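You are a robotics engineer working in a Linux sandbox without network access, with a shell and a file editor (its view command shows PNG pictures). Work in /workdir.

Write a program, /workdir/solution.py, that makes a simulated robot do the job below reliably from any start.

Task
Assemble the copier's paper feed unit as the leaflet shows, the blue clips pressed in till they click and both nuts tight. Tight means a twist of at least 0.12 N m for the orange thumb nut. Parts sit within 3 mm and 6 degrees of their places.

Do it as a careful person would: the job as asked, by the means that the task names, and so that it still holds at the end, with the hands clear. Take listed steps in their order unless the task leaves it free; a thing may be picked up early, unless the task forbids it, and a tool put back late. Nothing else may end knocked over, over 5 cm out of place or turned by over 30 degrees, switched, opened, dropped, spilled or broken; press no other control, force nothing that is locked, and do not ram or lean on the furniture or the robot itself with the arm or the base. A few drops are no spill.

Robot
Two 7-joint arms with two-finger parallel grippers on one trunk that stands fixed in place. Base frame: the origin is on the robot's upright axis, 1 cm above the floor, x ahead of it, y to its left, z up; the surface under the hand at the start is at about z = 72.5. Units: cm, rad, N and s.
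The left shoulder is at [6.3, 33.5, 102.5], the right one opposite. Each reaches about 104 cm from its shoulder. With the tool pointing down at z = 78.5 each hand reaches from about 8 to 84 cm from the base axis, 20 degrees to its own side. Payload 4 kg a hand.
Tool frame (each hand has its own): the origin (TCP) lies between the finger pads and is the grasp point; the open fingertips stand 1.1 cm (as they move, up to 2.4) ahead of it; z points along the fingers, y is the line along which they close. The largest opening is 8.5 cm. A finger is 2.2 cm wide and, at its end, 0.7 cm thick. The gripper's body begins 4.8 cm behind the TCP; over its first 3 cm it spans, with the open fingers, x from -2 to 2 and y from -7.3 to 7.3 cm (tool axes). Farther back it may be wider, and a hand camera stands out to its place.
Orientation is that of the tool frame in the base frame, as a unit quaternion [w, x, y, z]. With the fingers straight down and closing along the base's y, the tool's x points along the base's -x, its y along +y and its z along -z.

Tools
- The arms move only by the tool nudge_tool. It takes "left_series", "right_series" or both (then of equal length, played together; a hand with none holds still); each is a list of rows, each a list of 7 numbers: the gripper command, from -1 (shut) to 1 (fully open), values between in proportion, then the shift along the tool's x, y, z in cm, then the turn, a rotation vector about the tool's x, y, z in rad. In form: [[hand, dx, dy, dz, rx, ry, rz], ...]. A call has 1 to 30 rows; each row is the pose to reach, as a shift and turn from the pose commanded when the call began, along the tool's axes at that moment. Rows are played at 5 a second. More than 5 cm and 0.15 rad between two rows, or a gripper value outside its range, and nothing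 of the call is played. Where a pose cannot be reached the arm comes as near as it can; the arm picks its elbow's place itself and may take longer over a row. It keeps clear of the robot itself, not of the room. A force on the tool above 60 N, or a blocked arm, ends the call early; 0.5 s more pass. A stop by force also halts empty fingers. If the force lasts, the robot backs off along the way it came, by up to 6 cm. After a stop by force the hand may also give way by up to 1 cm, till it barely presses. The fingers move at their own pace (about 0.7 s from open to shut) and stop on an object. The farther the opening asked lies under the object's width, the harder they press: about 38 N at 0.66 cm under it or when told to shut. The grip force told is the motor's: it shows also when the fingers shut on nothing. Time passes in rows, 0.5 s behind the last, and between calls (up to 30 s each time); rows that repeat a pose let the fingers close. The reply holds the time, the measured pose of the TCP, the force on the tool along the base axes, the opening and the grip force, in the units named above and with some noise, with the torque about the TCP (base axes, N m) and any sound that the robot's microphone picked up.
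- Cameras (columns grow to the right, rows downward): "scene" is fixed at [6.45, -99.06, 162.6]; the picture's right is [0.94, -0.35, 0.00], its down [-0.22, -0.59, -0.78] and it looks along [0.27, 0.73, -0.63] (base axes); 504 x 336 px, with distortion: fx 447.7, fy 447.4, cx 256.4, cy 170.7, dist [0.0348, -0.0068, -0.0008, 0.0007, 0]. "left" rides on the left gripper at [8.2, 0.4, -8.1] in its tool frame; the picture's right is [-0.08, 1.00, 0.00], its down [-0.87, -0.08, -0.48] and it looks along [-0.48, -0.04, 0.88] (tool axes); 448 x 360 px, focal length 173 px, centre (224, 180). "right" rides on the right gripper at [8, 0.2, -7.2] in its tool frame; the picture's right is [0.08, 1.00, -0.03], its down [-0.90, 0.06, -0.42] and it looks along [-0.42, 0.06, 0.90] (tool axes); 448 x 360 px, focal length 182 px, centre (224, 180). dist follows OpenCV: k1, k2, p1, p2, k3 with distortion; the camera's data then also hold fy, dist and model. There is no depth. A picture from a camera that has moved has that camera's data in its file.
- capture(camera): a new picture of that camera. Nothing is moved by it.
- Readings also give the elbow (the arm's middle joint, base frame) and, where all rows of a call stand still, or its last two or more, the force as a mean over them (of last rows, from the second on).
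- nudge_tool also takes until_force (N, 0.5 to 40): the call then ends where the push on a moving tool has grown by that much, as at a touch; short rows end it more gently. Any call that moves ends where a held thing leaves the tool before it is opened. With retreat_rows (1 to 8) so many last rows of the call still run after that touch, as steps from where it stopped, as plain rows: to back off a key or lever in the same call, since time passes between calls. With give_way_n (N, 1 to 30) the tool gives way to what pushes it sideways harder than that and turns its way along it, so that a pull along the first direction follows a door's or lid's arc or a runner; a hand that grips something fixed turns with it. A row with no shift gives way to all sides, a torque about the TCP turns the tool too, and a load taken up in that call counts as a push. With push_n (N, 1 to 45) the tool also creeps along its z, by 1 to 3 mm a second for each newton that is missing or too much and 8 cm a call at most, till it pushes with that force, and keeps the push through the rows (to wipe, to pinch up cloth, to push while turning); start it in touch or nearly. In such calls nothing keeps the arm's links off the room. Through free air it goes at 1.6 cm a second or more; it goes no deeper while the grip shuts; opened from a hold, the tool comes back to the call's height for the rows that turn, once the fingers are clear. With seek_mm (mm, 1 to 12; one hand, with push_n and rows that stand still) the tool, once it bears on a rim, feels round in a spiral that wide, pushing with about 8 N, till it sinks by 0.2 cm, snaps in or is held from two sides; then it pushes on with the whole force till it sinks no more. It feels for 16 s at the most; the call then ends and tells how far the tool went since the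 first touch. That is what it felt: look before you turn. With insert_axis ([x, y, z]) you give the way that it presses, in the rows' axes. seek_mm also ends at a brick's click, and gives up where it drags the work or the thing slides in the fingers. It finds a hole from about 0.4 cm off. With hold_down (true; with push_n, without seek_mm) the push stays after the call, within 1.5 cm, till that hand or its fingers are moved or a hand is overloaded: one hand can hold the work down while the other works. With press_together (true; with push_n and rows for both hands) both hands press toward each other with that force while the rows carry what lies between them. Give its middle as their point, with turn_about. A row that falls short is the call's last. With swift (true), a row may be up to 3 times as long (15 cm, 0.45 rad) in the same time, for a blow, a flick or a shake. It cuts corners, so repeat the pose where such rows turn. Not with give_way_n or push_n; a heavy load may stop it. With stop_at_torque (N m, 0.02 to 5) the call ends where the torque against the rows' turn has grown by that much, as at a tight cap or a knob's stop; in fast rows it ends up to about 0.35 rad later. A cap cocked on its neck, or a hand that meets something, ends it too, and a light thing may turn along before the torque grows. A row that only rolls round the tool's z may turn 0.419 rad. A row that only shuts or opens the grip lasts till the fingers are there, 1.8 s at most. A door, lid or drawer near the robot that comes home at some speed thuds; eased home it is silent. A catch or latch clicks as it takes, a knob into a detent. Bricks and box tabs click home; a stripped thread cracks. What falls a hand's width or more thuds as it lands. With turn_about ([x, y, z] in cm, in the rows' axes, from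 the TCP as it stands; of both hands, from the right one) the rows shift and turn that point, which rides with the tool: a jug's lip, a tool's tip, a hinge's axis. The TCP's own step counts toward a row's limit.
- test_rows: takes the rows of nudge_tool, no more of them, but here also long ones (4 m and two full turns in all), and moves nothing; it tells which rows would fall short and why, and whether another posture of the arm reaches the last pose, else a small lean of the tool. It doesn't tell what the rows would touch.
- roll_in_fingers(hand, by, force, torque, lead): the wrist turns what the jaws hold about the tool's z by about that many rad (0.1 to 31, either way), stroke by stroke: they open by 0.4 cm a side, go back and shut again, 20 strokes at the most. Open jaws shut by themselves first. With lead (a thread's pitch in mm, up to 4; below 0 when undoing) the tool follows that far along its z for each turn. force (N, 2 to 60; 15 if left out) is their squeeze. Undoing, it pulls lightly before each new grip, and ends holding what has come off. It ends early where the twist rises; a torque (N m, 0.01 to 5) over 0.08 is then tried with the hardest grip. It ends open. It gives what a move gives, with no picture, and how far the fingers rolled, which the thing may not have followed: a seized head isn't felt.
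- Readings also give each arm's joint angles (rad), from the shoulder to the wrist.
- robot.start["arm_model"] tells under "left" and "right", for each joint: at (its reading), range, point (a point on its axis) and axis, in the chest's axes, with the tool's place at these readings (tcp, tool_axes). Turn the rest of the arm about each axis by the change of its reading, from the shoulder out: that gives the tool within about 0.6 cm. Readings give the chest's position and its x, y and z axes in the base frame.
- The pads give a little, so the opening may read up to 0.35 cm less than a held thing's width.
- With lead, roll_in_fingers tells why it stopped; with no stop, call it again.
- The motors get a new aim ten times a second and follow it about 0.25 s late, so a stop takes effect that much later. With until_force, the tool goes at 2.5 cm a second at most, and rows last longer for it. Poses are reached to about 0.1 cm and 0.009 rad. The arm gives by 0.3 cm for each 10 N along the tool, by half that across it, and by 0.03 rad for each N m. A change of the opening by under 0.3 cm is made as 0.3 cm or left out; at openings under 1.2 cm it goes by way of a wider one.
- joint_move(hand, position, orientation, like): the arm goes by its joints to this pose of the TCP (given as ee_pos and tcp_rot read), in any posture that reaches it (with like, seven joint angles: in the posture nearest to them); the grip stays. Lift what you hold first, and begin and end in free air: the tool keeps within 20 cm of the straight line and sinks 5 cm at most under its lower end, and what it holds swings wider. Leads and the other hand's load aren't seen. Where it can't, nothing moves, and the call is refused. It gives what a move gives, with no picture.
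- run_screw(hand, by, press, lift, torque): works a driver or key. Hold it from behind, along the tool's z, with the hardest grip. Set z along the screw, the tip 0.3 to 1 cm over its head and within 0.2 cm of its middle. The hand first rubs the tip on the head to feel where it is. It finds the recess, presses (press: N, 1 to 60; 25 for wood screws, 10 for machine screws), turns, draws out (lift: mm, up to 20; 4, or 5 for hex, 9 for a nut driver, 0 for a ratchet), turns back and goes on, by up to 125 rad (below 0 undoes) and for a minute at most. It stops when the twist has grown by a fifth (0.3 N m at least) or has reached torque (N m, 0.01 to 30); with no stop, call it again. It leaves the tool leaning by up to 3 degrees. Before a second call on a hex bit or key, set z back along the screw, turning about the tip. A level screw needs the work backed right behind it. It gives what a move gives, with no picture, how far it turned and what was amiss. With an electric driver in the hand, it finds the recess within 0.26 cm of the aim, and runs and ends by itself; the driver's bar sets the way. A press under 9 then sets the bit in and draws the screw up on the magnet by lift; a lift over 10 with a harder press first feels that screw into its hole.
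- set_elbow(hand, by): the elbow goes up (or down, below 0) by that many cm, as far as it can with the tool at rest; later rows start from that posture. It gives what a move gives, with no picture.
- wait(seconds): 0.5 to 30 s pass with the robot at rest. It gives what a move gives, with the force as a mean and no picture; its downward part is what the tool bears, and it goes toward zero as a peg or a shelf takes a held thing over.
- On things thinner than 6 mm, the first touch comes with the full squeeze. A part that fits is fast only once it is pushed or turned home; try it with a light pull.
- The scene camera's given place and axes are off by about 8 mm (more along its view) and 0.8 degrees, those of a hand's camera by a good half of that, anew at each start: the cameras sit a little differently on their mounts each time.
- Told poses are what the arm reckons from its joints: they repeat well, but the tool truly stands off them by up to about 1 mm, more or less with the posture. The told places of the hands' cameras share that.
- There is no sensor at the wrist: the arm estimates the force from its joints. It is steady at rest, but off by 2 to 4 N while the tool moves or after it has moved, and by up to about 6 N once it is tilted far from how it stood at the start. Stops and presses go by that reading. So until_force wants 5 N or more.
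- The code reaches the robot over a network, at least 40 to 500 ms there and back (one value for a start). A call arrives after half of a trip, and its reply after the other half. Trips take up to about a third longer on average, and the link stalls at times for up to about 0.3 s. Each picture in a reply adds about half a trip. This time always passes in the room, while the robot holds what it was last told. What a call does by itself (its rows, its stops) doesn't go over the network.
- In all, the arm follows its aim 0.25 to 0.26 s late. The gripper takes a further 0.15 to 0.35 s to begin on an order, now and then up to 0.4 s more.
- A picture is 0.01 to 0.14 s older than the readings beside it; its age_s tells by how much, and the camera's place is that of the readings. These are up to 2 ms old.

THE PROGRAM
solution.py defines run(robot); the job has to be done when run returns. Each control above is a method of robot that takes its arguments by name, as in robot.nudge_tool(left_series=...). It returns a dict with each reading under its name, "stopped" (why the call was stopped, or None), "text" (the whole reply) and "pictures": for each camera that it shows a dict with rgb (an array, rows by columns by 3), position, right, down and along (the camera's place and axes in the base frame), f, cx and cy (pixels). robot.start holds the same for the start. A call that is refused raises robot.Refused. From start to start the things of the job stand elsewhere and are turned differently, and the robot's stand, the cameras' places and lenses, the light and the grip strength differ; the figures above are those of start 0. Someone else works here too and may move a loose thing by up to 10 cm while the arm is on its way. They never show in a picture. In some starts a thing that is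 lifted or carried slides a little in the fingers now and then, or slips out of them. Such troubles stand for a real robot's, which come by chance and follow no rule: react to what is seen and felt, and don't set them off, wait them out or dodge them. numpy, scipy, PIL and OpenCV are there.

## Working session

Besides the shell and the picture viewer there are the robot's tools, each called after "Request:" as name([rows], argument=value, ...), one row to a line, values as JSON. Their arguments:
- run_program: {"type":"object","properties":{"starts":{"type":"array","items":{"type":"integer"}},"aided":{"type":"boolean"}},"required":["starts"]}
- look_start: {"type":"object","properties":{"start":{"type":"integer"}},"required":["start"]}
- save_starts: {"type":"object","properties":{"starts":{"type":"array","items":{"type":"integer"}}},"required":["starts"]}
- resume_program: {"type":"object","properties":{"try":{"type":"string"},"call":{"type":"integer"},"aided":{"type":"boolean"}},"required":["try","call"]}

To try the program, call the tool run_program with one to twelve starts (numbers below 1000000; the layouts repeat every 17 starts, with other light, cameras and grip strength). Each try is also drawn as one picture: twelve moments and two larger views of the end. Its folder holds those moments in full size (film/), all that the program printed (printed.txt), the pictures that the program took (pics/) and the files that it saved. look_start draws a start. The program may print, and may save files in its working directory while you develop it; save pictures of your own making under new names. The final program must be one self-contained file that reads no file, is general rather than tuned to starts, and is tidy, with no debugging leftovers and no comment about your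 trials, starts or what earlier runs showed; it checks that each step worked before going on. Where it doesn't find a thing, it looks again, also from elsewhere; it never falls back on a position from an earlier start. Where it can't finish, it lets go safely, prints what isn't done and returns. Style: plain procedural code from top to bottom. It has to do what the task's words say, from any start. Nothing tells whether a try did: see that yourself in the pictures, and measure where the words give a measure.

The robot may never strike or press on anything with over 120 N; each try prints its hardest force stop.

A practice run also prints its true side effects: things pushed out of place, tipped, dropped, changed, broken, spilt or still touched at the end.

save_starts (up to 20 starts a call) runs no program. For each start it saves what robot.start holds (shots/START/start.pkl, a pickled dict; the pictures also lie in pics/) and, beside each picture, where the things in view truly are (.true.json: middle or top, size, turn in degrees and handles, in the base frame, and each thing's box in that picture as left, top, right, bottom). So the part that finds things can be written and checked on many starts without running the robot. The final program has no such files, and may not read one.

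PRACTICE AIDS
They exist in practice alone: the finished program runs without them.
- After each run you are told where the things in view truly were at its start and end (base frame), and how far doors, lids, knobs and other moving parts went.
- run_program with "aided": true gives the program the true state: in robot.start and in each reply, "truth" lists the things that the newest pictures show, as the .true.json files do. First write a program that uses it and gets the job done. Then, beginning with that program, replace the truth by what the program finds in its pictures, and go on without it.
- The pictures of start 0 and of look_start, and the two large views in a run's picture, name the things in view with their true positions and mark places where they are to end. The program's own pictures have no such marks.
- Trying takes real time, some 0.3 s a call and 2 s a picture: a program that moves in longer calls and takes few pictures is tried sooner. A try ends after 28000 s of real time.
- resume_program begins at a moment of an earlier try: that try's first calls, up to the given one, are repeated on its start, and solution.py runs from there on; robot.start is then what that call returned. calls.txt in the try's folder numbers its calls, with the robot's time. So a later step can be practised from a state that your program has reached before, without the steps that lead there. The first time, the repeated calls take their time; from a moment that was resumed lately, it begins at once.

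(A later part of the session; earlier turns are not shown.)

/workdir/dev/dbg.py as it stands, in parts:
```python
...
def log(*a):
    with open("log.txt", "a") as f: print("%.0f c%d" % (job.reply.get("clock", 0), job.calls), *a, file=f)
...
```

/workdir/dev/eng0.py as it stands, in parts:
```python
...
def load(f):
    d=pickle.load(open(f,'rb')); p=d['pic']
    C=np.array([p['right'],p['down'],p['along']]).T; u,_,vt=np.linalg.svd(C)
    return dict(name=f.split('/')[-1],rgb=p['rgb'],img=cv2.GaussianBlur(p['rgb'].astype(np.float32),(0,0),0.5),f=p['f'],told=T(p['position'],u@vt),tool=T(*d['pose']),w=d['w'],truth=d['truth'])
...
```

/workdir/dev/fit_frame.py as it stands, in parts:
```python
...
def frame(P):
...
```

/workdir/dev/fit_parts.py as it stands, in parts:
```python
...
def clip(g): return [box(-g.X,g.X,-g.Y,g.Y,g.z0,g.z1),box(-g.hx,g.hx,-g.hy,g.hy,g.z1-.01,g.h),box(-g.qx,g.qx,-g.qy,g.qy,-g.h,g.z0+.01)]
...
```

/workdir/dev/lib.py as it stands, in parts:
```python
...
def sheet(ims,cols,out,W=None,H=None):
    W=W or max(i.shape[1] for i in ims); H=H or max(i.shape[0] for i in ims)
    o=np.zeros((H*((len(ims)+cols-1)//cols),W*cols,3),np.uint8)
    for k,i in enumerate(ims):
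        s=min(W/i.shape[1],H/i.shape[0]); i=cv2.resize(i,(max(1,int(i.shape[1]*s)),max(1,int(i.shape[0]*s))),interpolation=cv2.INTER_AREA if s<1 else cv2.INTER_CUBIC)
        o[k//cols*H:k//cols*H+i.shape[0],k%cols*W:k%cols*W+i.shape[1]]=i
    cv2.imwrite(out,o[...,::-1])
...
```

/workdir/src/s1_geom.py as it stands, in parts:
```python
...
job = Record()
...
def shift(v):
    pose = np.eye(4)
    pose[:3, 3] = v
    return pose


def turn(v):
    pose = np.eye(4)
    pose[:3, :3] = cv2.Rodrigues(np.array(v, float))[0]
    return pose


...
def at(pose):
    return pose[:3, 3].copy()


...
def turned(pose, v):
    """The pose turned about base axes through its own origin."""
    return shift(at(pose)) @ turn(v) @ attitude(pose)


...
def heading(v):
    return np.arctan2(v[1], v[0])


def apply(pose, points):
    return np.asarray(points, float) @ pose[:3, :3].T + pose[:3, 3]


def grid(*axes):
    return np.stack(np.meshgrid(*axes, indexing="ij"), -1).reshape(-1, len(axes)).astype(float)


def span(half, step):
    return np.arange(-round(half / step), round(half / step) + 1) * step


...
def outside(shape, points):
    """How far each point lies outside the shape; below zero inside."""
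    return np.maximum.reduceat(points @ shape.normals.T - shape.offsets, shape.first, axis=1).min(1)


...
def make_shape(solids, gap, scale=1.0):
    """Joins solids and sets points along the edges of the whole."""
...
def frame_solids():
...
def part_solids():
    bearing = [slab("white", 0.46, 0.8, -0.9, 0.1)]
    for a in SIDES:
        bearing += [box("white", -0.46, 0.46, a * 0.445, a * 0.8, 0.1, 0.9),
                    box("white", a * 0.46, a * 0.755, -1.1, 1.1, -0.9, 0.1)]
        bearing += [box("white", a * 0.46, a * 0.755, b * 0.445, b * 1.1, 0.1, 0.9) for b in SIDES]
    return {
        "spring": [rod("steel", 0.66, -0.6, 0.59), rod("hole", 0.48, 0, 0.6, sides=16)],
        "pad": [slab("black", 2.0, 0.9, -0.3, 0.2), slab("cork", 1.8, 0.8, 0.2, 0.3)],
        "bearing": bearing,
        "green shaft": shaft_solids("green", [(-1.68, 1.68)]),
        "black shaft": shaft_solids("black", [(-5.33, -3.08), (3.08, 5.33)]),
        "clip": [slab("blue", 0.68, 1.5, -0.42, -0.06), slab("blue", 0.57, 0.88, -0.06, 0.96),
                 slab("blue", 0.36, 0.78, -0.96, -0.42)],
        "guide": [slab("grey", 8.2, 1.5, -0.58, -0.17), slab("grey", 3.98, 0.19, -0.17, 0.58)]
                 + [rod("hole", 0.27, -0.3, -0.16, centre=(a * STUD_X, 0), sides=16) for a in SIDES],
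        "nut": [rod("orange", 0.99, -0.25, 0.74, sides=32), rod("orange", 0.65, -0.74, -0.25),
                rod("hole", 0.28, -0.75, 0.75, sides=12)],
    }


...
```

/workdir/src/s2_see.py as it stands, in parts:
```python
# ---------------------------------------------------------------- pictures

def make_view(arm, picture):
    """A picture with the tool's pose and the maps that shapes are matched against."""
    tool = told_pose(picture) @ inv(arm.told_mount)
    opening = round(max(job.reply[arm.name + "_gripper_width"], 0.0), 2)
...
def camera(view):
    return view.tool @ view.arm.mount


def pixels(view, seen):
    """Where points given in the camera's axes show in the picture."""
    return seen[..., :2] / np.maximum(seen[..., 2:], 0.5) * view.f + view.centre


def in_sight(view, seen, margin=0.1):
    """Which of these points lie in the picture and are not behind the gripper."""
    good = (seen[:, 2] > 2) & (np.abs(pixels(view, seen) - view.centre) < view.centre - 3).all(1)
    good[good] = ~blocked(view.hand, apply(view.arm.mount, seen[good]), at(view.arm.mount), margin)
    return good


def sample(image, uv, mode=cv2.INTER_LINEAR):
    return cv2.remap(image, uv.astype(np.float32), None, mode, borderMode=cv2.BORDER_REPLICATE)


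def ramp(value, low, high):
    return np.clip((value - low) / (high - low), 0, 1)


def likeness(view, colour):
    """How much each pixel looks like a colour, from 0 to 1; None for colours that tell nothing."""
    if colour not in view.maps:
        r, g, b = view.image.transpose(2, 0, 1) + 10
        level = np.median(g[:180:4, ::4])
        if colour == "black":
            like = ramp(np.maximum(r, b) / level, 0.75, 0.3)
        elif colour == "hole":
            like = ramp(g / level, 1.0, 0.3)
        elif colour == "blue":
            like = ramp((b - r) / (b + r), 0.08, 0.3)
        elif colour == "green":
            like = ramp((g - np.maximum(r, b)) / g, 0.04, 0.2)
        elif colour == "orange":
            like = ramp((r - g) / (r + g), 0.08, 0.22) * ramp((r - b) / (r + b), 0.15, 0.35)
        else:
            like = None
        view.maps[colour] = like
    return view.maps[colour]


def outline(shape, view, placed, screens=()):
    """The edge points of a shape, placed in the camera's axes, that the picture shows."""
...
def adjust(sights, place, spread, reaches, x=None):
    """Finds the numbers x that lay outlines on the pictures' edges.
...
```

View /workdir/tmp/a.png

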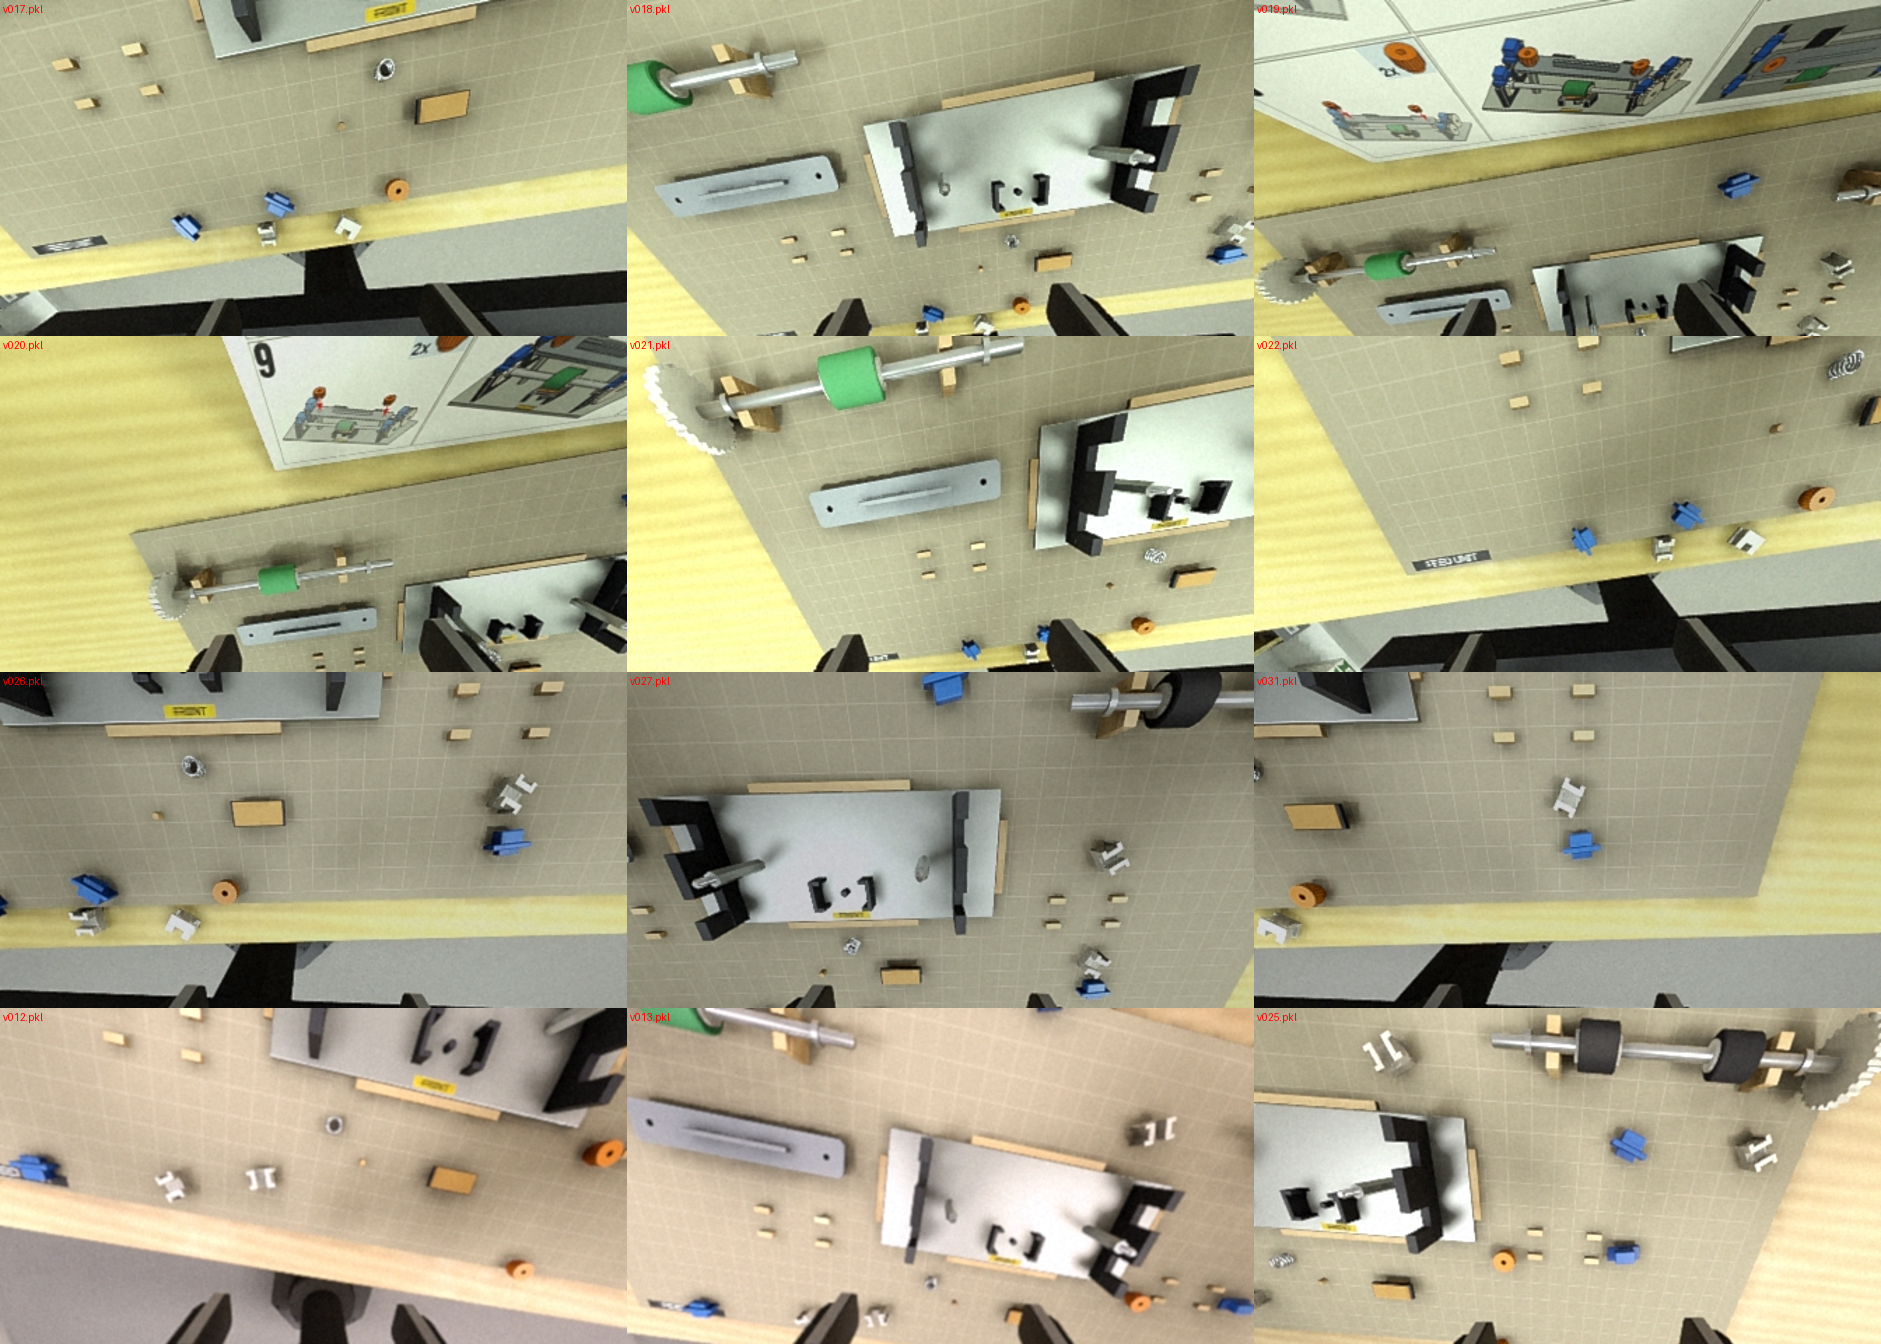

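```bash
cd /workdir && cat > src/s4_find.py <<'EOF'
# ---------------------------------------------------------------- finding the parts

CELL = 0.15
MAP_X, MAP_Y = span(48, CELL), span(25, CELL) - 3
UPRIGHT, ON_HEAD, ON_END, ON_SIDE = 0 * X, np.pi * X, np.pi / 2 * X, np.pi / 2 * Y
RESTS = {  # how each kind can lie, with the turn about the vertical after which it looks the same
    "spring": [(UPRIGHT, 0), (ON_END, np.pi)],
    "pad": [(UPRIGHT, np.pi), (ON_HEAD, np.pi), (ON_END, 2 * np.pi)],
    "bearing": [(UPRIGHT, np.pi), (ON_HEAD, np.pi), (ON_END, 2 * np.pi), (ON_SIDE, 2 * np.pi)],
    "green shaft": [(UPRIGHT, 2 * np.pi)],
    "black shaft": [(UPRIGHT, 2 * np.pi)],
    "clip": [(UPRIGHT, np.pi), (ON_HEAD, np.pi), (2.11 * X, 2 * np.pi), (1.68 * Y, 2 * np.pi)],
    "guide": [(UPRIGHT, np.pi)],
    "nut": [(UPRIGHT, 0), (ON_HEAD, 0), (ON_END, 2 * np.pi)],
}


def edge_maps(view, colour):
    """For 16 outward directions: how much each pixel looks like an edge, or like the rim of a colour."""
    if ("edges", colour) not in view.maps:
        image = view.image if colour is None else likeness(view, colour)
        gx, gy = (cv2.Sobel(image, cv2.CV_32F, d, 1 - d) / 8 for d in (1, 0))
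        slopes = [cv2.addWeighted(gx, np.cos(a), gy, np.sin(a), 0) for a in np.arange(8) * np.pi / 8]
        if colour is None:
            strength = np.sqrt(np.einsum("kijc,kijc->kij", slopes, slopes) / 3)
            strength = np.maximum(strength - np.roll(strength, 4, 0), 0)
            maps = np.tile(strength / (strength + 7), (2, 1, 1))
        else:
            maps = np.clip(3 * np.r_[slopes, -np.array(slopes)], 0, 1)
        view.maps["edges", colour] = np.pad((255 * maps).astype(np.uint8), ((0, 0), (40, 40), (40, 40)))
    return view.maps["edges", colour]


def match(shape, pose, view, offsets, screens):
    """How well the shape matches the picture when it is shifted by each offset: about its matching outline, in cm."""
    to_camera = inv(camera(view))
    edge = outline(shape, view, to_camera @ pose, screens)
    middle = apply(to_camera, at(pose))
    moves = pixels(view, apply(to_camera, at(pose) + offsets)) - pixels(view, middle)
    reach = min(int(np.abs(moves).max()) + 1, 40)
    u, v = np.round(edge.uv).astype(int).T + 40 - reach
    weight = (edge.length * middle[2] / view.f).astype(np.float32)
    score = np.zeros((2 * reach + 1,) * 2, np.float32)
    for colour in [None] + [c for c in set(edge.colours) if likeness(view, c) is not None]:
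        k = weight > 0 if colour is None else edge.rim & (edge.colours == colour)
        windows = np.lib.stride_tricks.sliding_window_view(edge_maps(view, colour), score.shape, (1, 2))
        direction = np.round(heading(edge.normal[k].T) * 8 / np.pi).astype(int) % 16
        score += np.tensordot(weight[k], windows[direction, v[k], u[k]], 1) / 255 - 0.25 * weight[k].sum()
    return sample(score, (moves + reach)[None])[0]


def refine(shape, pose, views, spread, reaches, screens):
    """The pose that fits the pictures best, near a given one, and the share of its outline that agrees."""
    def moved(x):
        return shift(x[:3]) @ turned(pose, x[3:])

    def trace(view, placed):
        return outline(shape, view, placed, screens)

    to_cameras = [inv(camera(view)) for view in views]
    x, agree = adjust([(view, trace) for view in views], lambda x: to_cameras @ moved(x), spread, reaches)
    return moved(x), agree.mean()


def neighbours(spot, radius, but=None):
    """The frame and the known parts near a spot."""
    return [thing for thing in [job.frame] + job.parts if thing is not but
            and outside(thing.shape, apply(inv(thing.pose), [spot]))[0] < radius]


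def recognise(kind, spot, views, radius=1.0):
    """The best way to explain the pictures by a part of this kind that rests near the spot."""
    shape, screens, board = job.shapes[kind], neighbours(spot, 4), job.frame.pose[2, 3]
    offsets = grid(span(radius, 0.1), span(radius, 0.1), np.arange(-0.6, 1.0, 0.2))
    guesses = []
    for rest, period in RESTS[kind]:
        middle = [spot[0], spot[1], board - apply(turn(rest), shape.corners)[:, 2].min()]
        count = int(period / max(0.22 / shape.high.max(), 0.05)) + 1
        tried = []
        for yaw in np.arange(count) * period / count:
            pose = shift(middle) @ turn(Z * yaw) @ turn(rest)
            score = sum(match(shape, pose, view, offsets, screens) for view in views)
            tried.append((score.max(), shift(offsets[score.argmax()]) @ pose))
        guesses += [t for k, t in enumerate(tried) if t[0] >= max(tried[k - 1][0], tried[(k + 1) % count][0])]
    found = []
    for _, pose in sorted(guesses, key=lambda guess: -guess[0])[:5]:
        pose, agree = refine(shape, pose, views, [0.3, 0.3, 0.2, 0.03, 0.03, 0.2], [4, 3, 2, 2, 1.5], screens)
        score = np.mean([match(shape, pose, view, np.zeros((1, 3)), screens) for view in views])
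        found.append(Record(kind=kind, shape=shape, pose=pose, score=score, agree=agree, seat=None))
    return max(found, key=lambda part: part.score)


def clarity(view, points):
    """How well a picture shows each point: best from near and from above."""
    seen = apply(inv(camera(view)), points)
    u, v = pixels(view, seen).T
    inside = ramp(np.minimum(np.minimum(v, view.centre[1] + 28 - v), view.centre[0] - abs(u - view.centre[0])), 0, 20)
    return inside * (20 * (camera(view)[2, 3] - points[:, 2]) / (seen ** 2).sum(1)) ** 3


def plan_map(views, colour, height):
    """A colour's likeness on a level above the board, seen from above."""
    points = apply(job.frame.pose, grid(MAP_X, MAP_Y, [height]))
    total, weights = 0, 1e-3
    for view in views:
        weight = clarity(view, points).reshape(len(MAP_X), -1)
        uv = pixels(view, apply(inv(camera(view)), points)).reshape(len(MAP_X), -1, 2)
        total, weights = total + weight * sample(likeness(view, colour), uv), weights + weight
    return (total / weights).astype(np.float32)


EOF
python - <<'EOF'
p='/workdir/src/s2_see.py'; t=open(p).read()
t=t.replace('''        else:
            like = None
''','''        elif colour == "pale":
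            tint = cv2.GaussianBlur((b - r) / (b + r), (0, 0), 0.8)
            like = ramp(tint - np.median(on_board(view, tint)), 0.025, 0.07) * ramp(tint, 0.25, 0.15)
        else:
            like = None
''')
t=t.replace('''def likeness(view, colour):''','''def on_board(view, image):
    """The image's values where it shows the board."""
    seen = apply(inv(camera(view)) @ job.frame.pose, BARE_BOARD)
    return np.append(sample(image, pixels(view, seen)[None])[0][in_sight(view, seen)], np.median(image[:180:4, ::4]))


def likeness(view, colour):''')
t=t.replace('''# ---------------------------------------------------------------- pictures
''','''# ---------------------------------------------------------------- pictures

BARE_BOARD = np.array([p for p in grid(span(34, 2), span(14, 1) - 1.5, [0]) if abs(p[0]) > 14 or abs(p[1]) > 7])

''')
open(p,'w').write(t)
EOF
cat >> dev/lib.py <<'EOF'
NAMES={'pad spring':'spring','cork separation pad':'pad','white bearing':'bearing','green pick roller shaft':'green shaft','black transport roller shaft':'black shaft','paper guide':'guide','blue bearing clip':'clip','orange thumb nut':'nut'}
def set_scale(pose,s):
    if abs(getattr(job,'_s',0)-s)>1e-3:
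        job._s=s; job.frame=Record(pose=pose,scale=s,shape=make_shape(frame_solids(),0.25,s))
        job.shapes={k:make_shape(v,0.25 if 'shaft' in k or k=='guide' else 0.14,s) for k,v in part_solids().items()}
    job.frame.pose=pose
def loadv(f,arms=None):
    d=pickle.load(open(f,'rb')); job.reply=d['reply']; set_scale(*d['frame']); arm=Record(**d['arm'])
    v=make_view(arm,d['pic']); v.d=d; v.tag=d['tag']; v.n=int(f[-7:-4])
    job.parts=[Record(**p,shape=job.shapes[p['kind']]) for p in d['parts']]
    arm.held=d['held'] and Record(**d['held'],shape=job.shapes[d['held']['kind']])
    return v
def load_run(d,tag):
    out=[]
    for f in sorted(glob.glob(d+'/v*.pkl')):
        if pickle.load(open(f,'rb'))['tag']==tag: out.append(loadv(f))
        elif out: break
    return out
def truths(views):
    T={}
    for v in views:
        for t in v.d['truth']:
            if t['name'] in NAMES: T[(NAMES[t['name']],)+tuple(t['centre'])]=t
    return T
EOF
cat > dev/t_mosaic.py <<'EOF'
from lib import *
ims=[]
for d in sys.argv[1:]:
    V=load_run(d,'survey')
    for v in V:
        for k,c in enumerate('rgb'): v.maps[c]=v.image[...,k].copy()
    t=time.time()
    rgb=np.stack([plan_map(V,c,0.5) for c in 'rgb'],-1); print(time.time()-t)
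    f=plan_map(V,'pale',1.3)[...,None]*[255,255,255]
    for c,col in (('blue',(0,0,255)),('orange',(255,128,0)),('green',(0,255,0)),('black',(255,0,255))): f=f+plan_map(V,c,3 if c in ('green','black') else 1)[...,None]*col
    ims+=[np.clip(i,0,255).astype(np.uint8).transpose(1,0,2)[::-1] for i in (rgb,f)]
sheet(ims,2,'/workdir/tmp/a.png',900,470)
EOF
cd dev; python t_mosaic.py ../runs/009_start*
```

```text
1.1987683773040771
1.0677664279937744
1.0671322345733643
```

View /workdir/tmp/a.png

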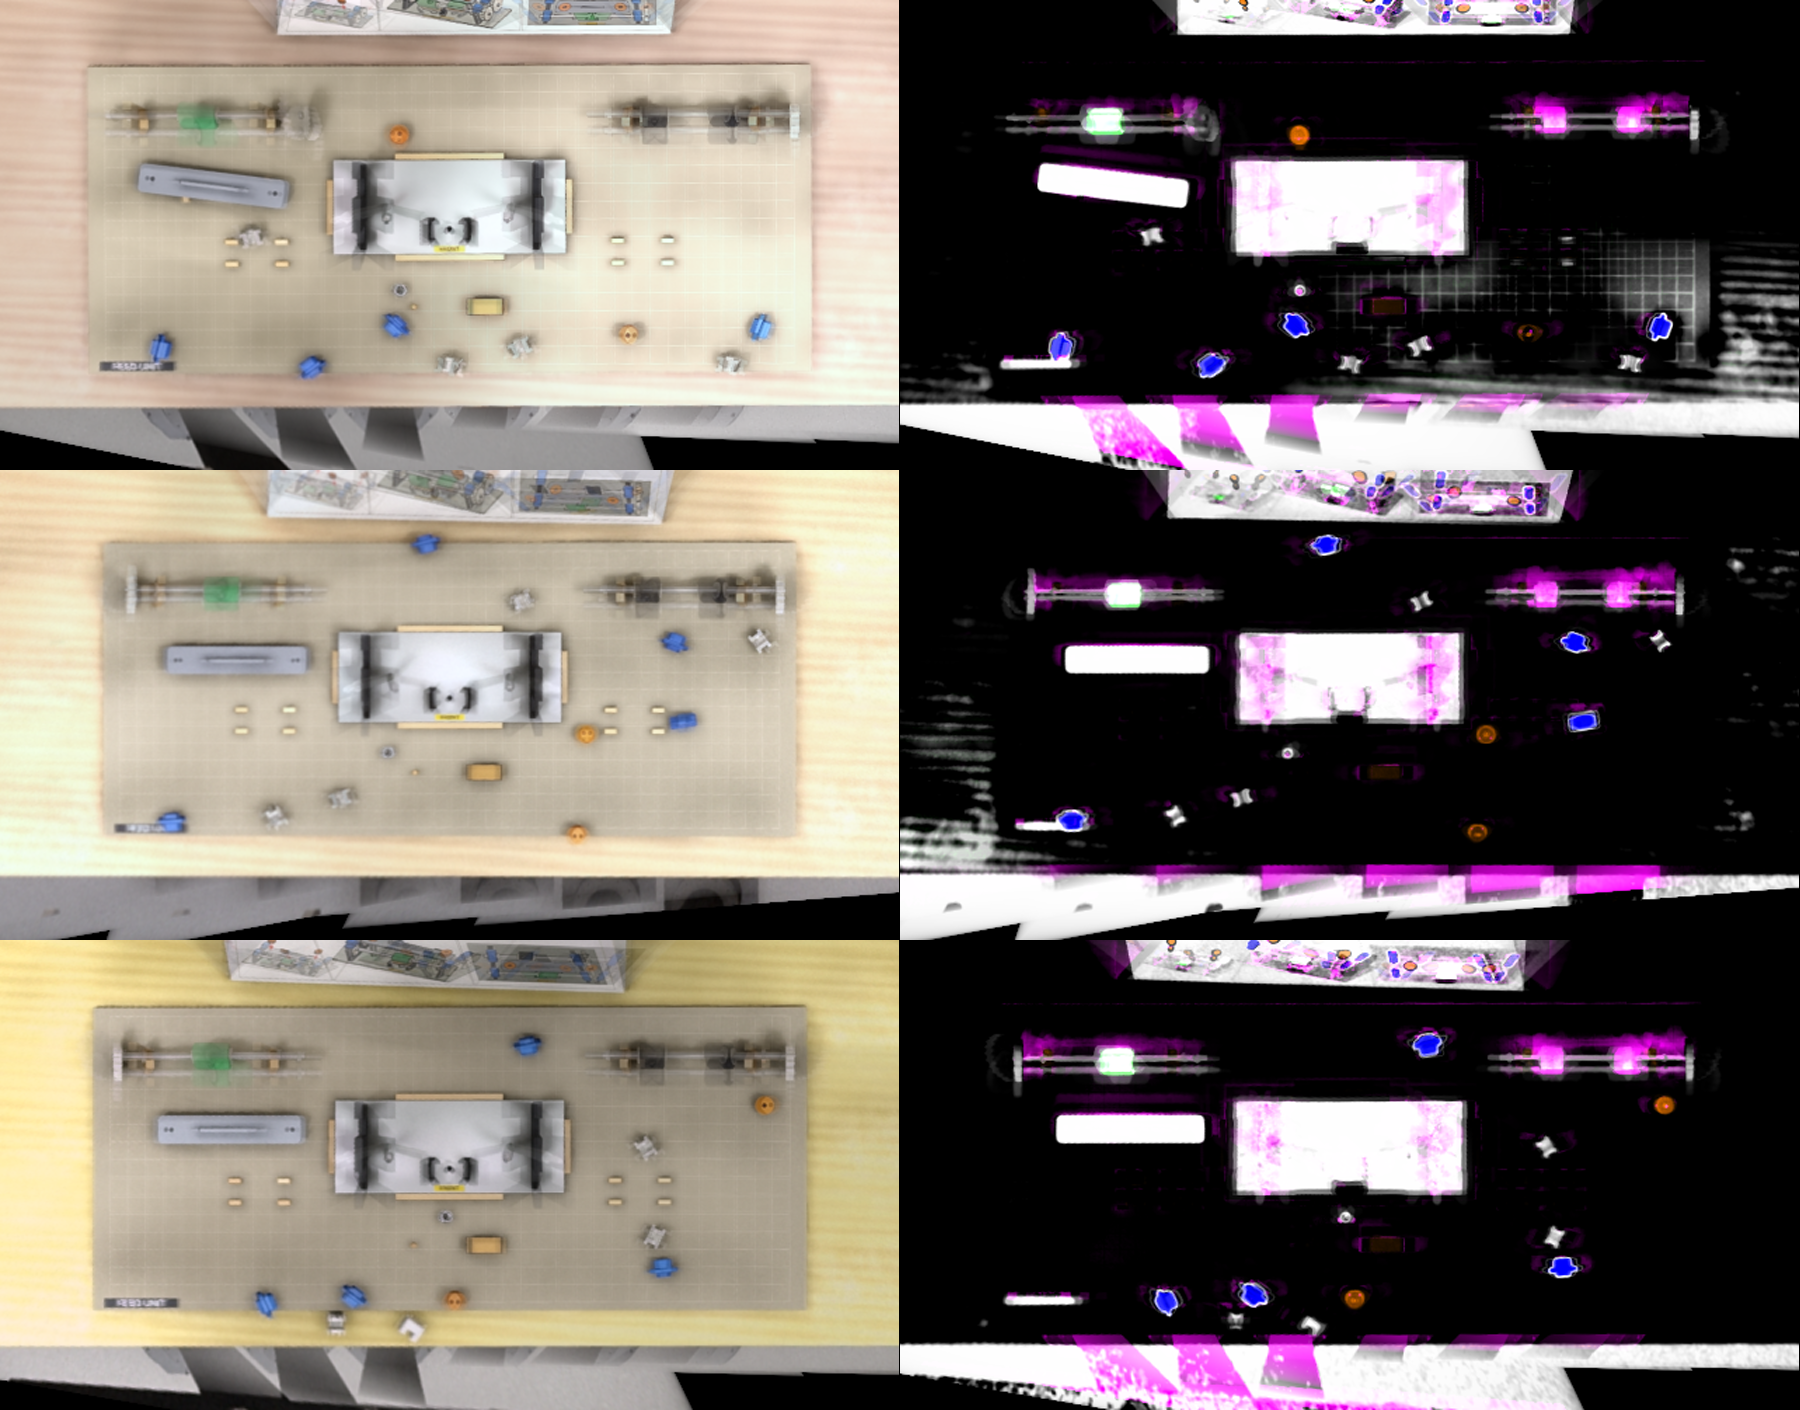

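```bash
cd /workdir && python - <<'EOF'
p='/workdir/src/s2_see.py'; t=open(p).read()
t=t.replace('''        elif colour == "pale":
''','''        elif colour == "glint":
            contrast = cv2.morphologyEx(np.log(b), cv2.MORPH_GRADIENT, np.ones((7, 7)))
            like = likeness(view, "pale") * ramp(contrast, 0.2, 0.45)
        elif colour == "warm":
            like = ramp((r - b) / (r + b), 0.17, 0.27)
        elif colour == "pale":
''')
t=t.replace("like = ramp((r - g) / (r + g), 0.08, 0.22) * ramp((r - b) / (r + b), 0.15, 0.35)","like = ramp((r - g) / (r + g), 0.04, 0.2) * ramp((r - b) / (r + b), 0.2, 0.45)")
open(p,'w').write(t)
p='/workdir/src/s4_find.py'; t=open(p).read()
t=t.replace('''

def edge_maps(''','''CUES = {  # how many there are, and what gives them away from above: a likeness, whose solids, at what height
    "green shaft": (1, "green", "green", 3.0),
    "black shaft": (1, "black", "black", 3.0),
    "guide": (1, "pale", "grey", 1.2),
    "clip": (4, "blue", "blue", 0.8),
    "nut": (2, "orange", "orange", 1.0),
    "pad": (1, "warm", "cork", 1.3),
    "bearing": (4, "glint", "white", 1.3),
    "spring": (1, "glint", "steel", 0.8),
}


def edge_maps(''',1)
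t+='''def likely_spots(kind, views, count):
    """The places where the map looks most like a part of this kind and no known part lies."""
    _, cue, colour, height = CUES[kind]
    body, cells = job.shapes[kind].by_colour[colour], apply(job.frame.pose, grid(MAP_X, MAP_Y, [height]))
    like = plan_map(views, cue, height)
    for thing in job.parts + [job.frame] * (cue in ("black", "pale")):
        local = apply(inv(thing.pose), cells * [1, 1, 0] + Z * thing.pose[2, 3])
        like[((local > thing.shape.low - 0.5) & (local < thing.shape.high + 0.5)).all(1).reshape(like.shape)] = 0
    size = span(body.high[:2].max() + 1.5, CELL)
    score = 0
    for yaw in np.arange(0, np.pi, 0.5 / body.high.max()):
        gap = outside(body, apply(turn(Z * yaw), grid(size, size, [body.low[2] * 0.6 + body.high[2] * 0.4])))
        inner, outer = gap < 0.05, (gap > 0.3) & (gap < 1.0)
        kernel = (inner / inner.sum() - outer / outer.sum()).reshape(len(size), -1)
        score = np.maximum(score, cv2.filter2D(like, -1, kernel))
    score, spots = (score * ((MAP_Y > -22) & ((MAP_Y < 17.5) | (abs(MAP_X[:, None]) > 24)))).ravel(), []
    while len(spots) < count and score.max() > 0.04:
        spots.append(cells[score.argmax()])
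        job.cue = getattr(job, "cue", []) + [score.max()]
        score[norm(cells - spots[-1], axis=1) < 1.5] = 0
    return spots


def best_views(views, spot, count):
    return sorted(views, key=lambda view: -clarity(view, spot[None])[0])[:count]


'''
open(p,'w').write(t)
EOF
cat > dev/t_find.py <<'EOF'
from lib import *
for d in sys.argv[1:]:
    V=load_run(d,'survey'); T=truths(V); job.parts=[]; print(d)
    for kind,(n,*_) in CUES.items():
        t=time.time(); job.cue=[]
        F=[recognise(kind,s,best_views(V,s,3)) for s in likely_spots(kind,V,n+3)]
        o=[]
        for p,c in zip(F,job.cue):
            mid=apply(p.pose,(p.shape.low+p.shape.high)/2)
            e=min([(norm(mid-k[1:]),k) for k in T if k[0]==kind],default=(99,0))
            o.append('%s c%.2f s%.1f a%.2f'%('OK%.2f t%d/%d'%(e[0],np.degrees(np.arccos(p.pose[2,2])),T[e[1]]['tilt']) if e[0]<1.5 else '--',c,p.score,p.agree))
        job.parts+=sorted(F,key=lambda p:-p.score)[:n]
        print(' ',kind,'%.1fs'%(time.time()-t),' | '.join(o))
EOF
cd dev; python t_find.py ../runs/009_start*
```

```text
../runs/009_start0
  green shaft 3.9s OK0.09 t1/9 c0.95 s11.4 a0.69 | OK0.91 t1/9 c0.41 s6.2 a0.48 | OK0.18 t1/9 c0.41 s10.2 a0.55 | OK0.39 t1/9 c0.25 s3.9 a0.49
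  black shaft 4.7s OK0.12 t0/9 c0.58 s17.4 a0.70 | OK0.35 t0/9 c0.36 s5.8 a0.45 | -- c0.31 s0.8 a0.37 | -- c0.31 s-8.5 a0.27
  guide 3.0s OK0.35 t2/0 c1.00 s32.3 a0.69 | -- c0.93 s22.9 a0.60 | OK0.32 t2/0 c0.93 s32.3 a0.70 | OK0.84 t2/0 c0.93 s27.4 a0.62
  clip 4.2s OK0.10 t95/96 c0.75 s4.4 a0.68 | OK0.14 t94/96 c0.70 s3.7 a0.75 | OK0.09 t96/96 c0.66 s3.7 a0.60 | OK0.09 t95/96 c0.63 s4.0 a0.67 | OK0.10 t95/96 c0.27 s4.3 a0.68 | OK0.15 t94/96 c0.26 s3.7 a0.75 | OK0.09 t95/96 c0.24 s3.9 a0.66
  nut 1.4s OK0.18 t0/0 c0.80 s3.6 a0.90 | OK0.13 t0/0 c0.16 s2.9 a0.61 | -- c0.12 s-0.6 a0.30 | -- c0.10 s-0.1 a0.25
  pad 2.8s OK0.12 t0/0 c0.46 s12.0 a0.68 | -- c0.22 s2.5 a0.51 | OK0.12 t0/0 c0.22 s12.0 a0.68 | OK0.95 t2/0 c0.18 s6.9 a0.46
  bearing 4.4s OK0.12 t0/0 c0.65 s6.2 a0.79 | -- c0.61 s0.9 a0.34 | -- c0.60 s1.1 a0.37 | OK0.09 t0/0 c0.58 s5.1 a0.81 | -- c0.54 s-0.2 a0.28 | OK0.08 t0/0 c0.54 s6.1 a0.74 | OK0.09 t0/0 c0.52 s7.5 a0.83
  spring 0.9s OK0.05 t1/0 c0.65 s3.0 a0.64 | -- c0.63 s1.6 a0.42 | -- c0.60 s1.2 a0.46 | -- c0.56 s0.4 a0.28
../runs/009_start13
  green shaft 3.9s OK0.06 t1/9 c0.93 s12.4 a0.61 | OK0.06 t1/9 c0.37 s12.6 a0.61 | OK1.22 t1/9 c0.37 s4.1 a0.44 | OK0.26 t2/9 c0.21 s10.8 a0.59
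  black shaft 4.6s OK0.08 t0/9 c0.55 s16.0 a0.69 | -- c0.46 s-7.2 a0.23 | -- c0.43 s-8.4 a0.25 | -- c0.43 s-7.1 a0.24
  guide 3.2s OK0.07 t2/0 c0.99 s31.2 a0.82 | OK0.08 t2/0 c0.81 s31.2 a0.82 | OK0.07 t2/0 c0.81 s31.2 a0.82 | OK1.43 t1/0 c0.72 s22.0 a0.69
  clip 4.8s OK0.08 t0/0 c0.86 s3.4 a0.76 | OK0.04 t96/96 c0.75 s3.4 a0.78 | OK0.15 t96/96 c0.74 s1.7 a0.71 | OK0.09 t97/96 c0.72 s2.3 a0.67 | OK1.02 t3/0 c0.33 s1.4 a0.35 | OK1.11 t6/0 c0.28 s0.7 a0.29 | OK0.16 t95/96 c0.27 s1.7 a0.72
  nut 1.5s OK0.08 t0/0 c0.55 s3.2 a0.96 | OK0.08 t0/0 c0.37 s2.8 a0.94 | -- c0.13 s-0.3 a0.34 | -- c0.12 s-0.0 a0.41
  pad 3.0s OK0.09 t0/0 c0.93 s9.4 a0.64 | OK0.49 t0/0 c0.45 s7.4 a0.55 | OK0.54 t3/0 c0.44 s8.2 a0.55 | -- c0.27 s2.1 a0.44
  bearing 4.5s OK0.08 t0/0 c0.62 s4.4 a0.75 | -- c0.56 s1.2 a0.42 | OK0.09 t0/0 c0.54 s5.9 a0.70 | -- c0.53 s1.1 a0.38 | OK0.08 t0/0 c0.53 s5.5 a0.51 | OK0.09 t0/0 c0.52 s6.4 a0.75 | -- c0.51 s0.3 a0.19
  spring 0.9s OK0.13 t1/0 c0.70 s1.8 a0.70 | -- c0.60 s1.8 a0.31 | -- c0.54 s1.1 a0.53 | -- c0.52 s1.1 a0.64
../runs/009_start8
  green shaft 4.3s OK0.06 t1/9 c0.93 s14.2 a0.71 | OK0.06 t1/9 c0.42 s14.1 a0.72 | OK0.63 t1/9 c0.36 s4.7 a0.53 | OK0.50 t1/9 c0.28 s4.3 a0.48
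  black shaft 5.1s OK0.07 t0/9 c0.57 s13.4 a0.69 | OK0.11 t0/9 c0.44 s11.7 a0.64 | -- c0.30 s-8.2 a0.31 | -- c0.29 s-5.8 a0.32
  guide 3.5s OK0.09 t1/0 c1.00 s38.5 a0.86 | -- c0.96 s0.9 a0.39 | -- c0.94 s22.0 a0.66 | OK0.09 t1/0 c0.94 s38.6 a0.86
  clip 4.9s OK0.14 t95/96 c0.74 s2.6 a0.86 | OK0.02 t95/96 c0.74 s3.0 a0.79 | OK0.04 t96/96 c0.73 s3.9 a0.85 | OK0.04 t95/96 c0.67 s3.8 a0.84 | OK0.03 t96/96 c0.27 s3.7 a0.83 | OK0.03 t95/96 c0.25 s3.0 a0.79 | OK0.50 t95/96 c0.24 s1.0 a0.50
  nut 1.5s OK0.04 t0/0 c0.72 s2.4 a0.83 | OK0.03 t0/0 c0.51 s2.6 a0.90 | -- c0.11 s0.2 a0.33 | -- c0.10 s0.1 a0.41
  pad 2.9s OK0.07 t1/0 c0.91 s10.7 a0.73 | -- c0.66 s3.8 a0.52 | -- c0.66 s3.9 a0.53 | -- c0.64 s3.7 a0.26
  bearing 5.5s -- c0.64 s1.2 a0.49 | OK0.07 t0/0 c0.59 s7.5 a0.75 | -- c0.59 s0.8 a0.42 | OK0.07 t0/0 c0.57 s7.3 a0.79 | OK0.09 t90/90 c0.55 s7.3 a0.85 | -- c0.52 s0.8 a0.50 | -- c0.52 s0.1 a0.31
  spring 1.0s OK0.09 t0/0 c0.68 s2.4 a0.70 | -- c0.60 s3.4 a0.60 | -- c0.59 s2.5 a0.52 | -- c0.58 s2.6 a0.51
```

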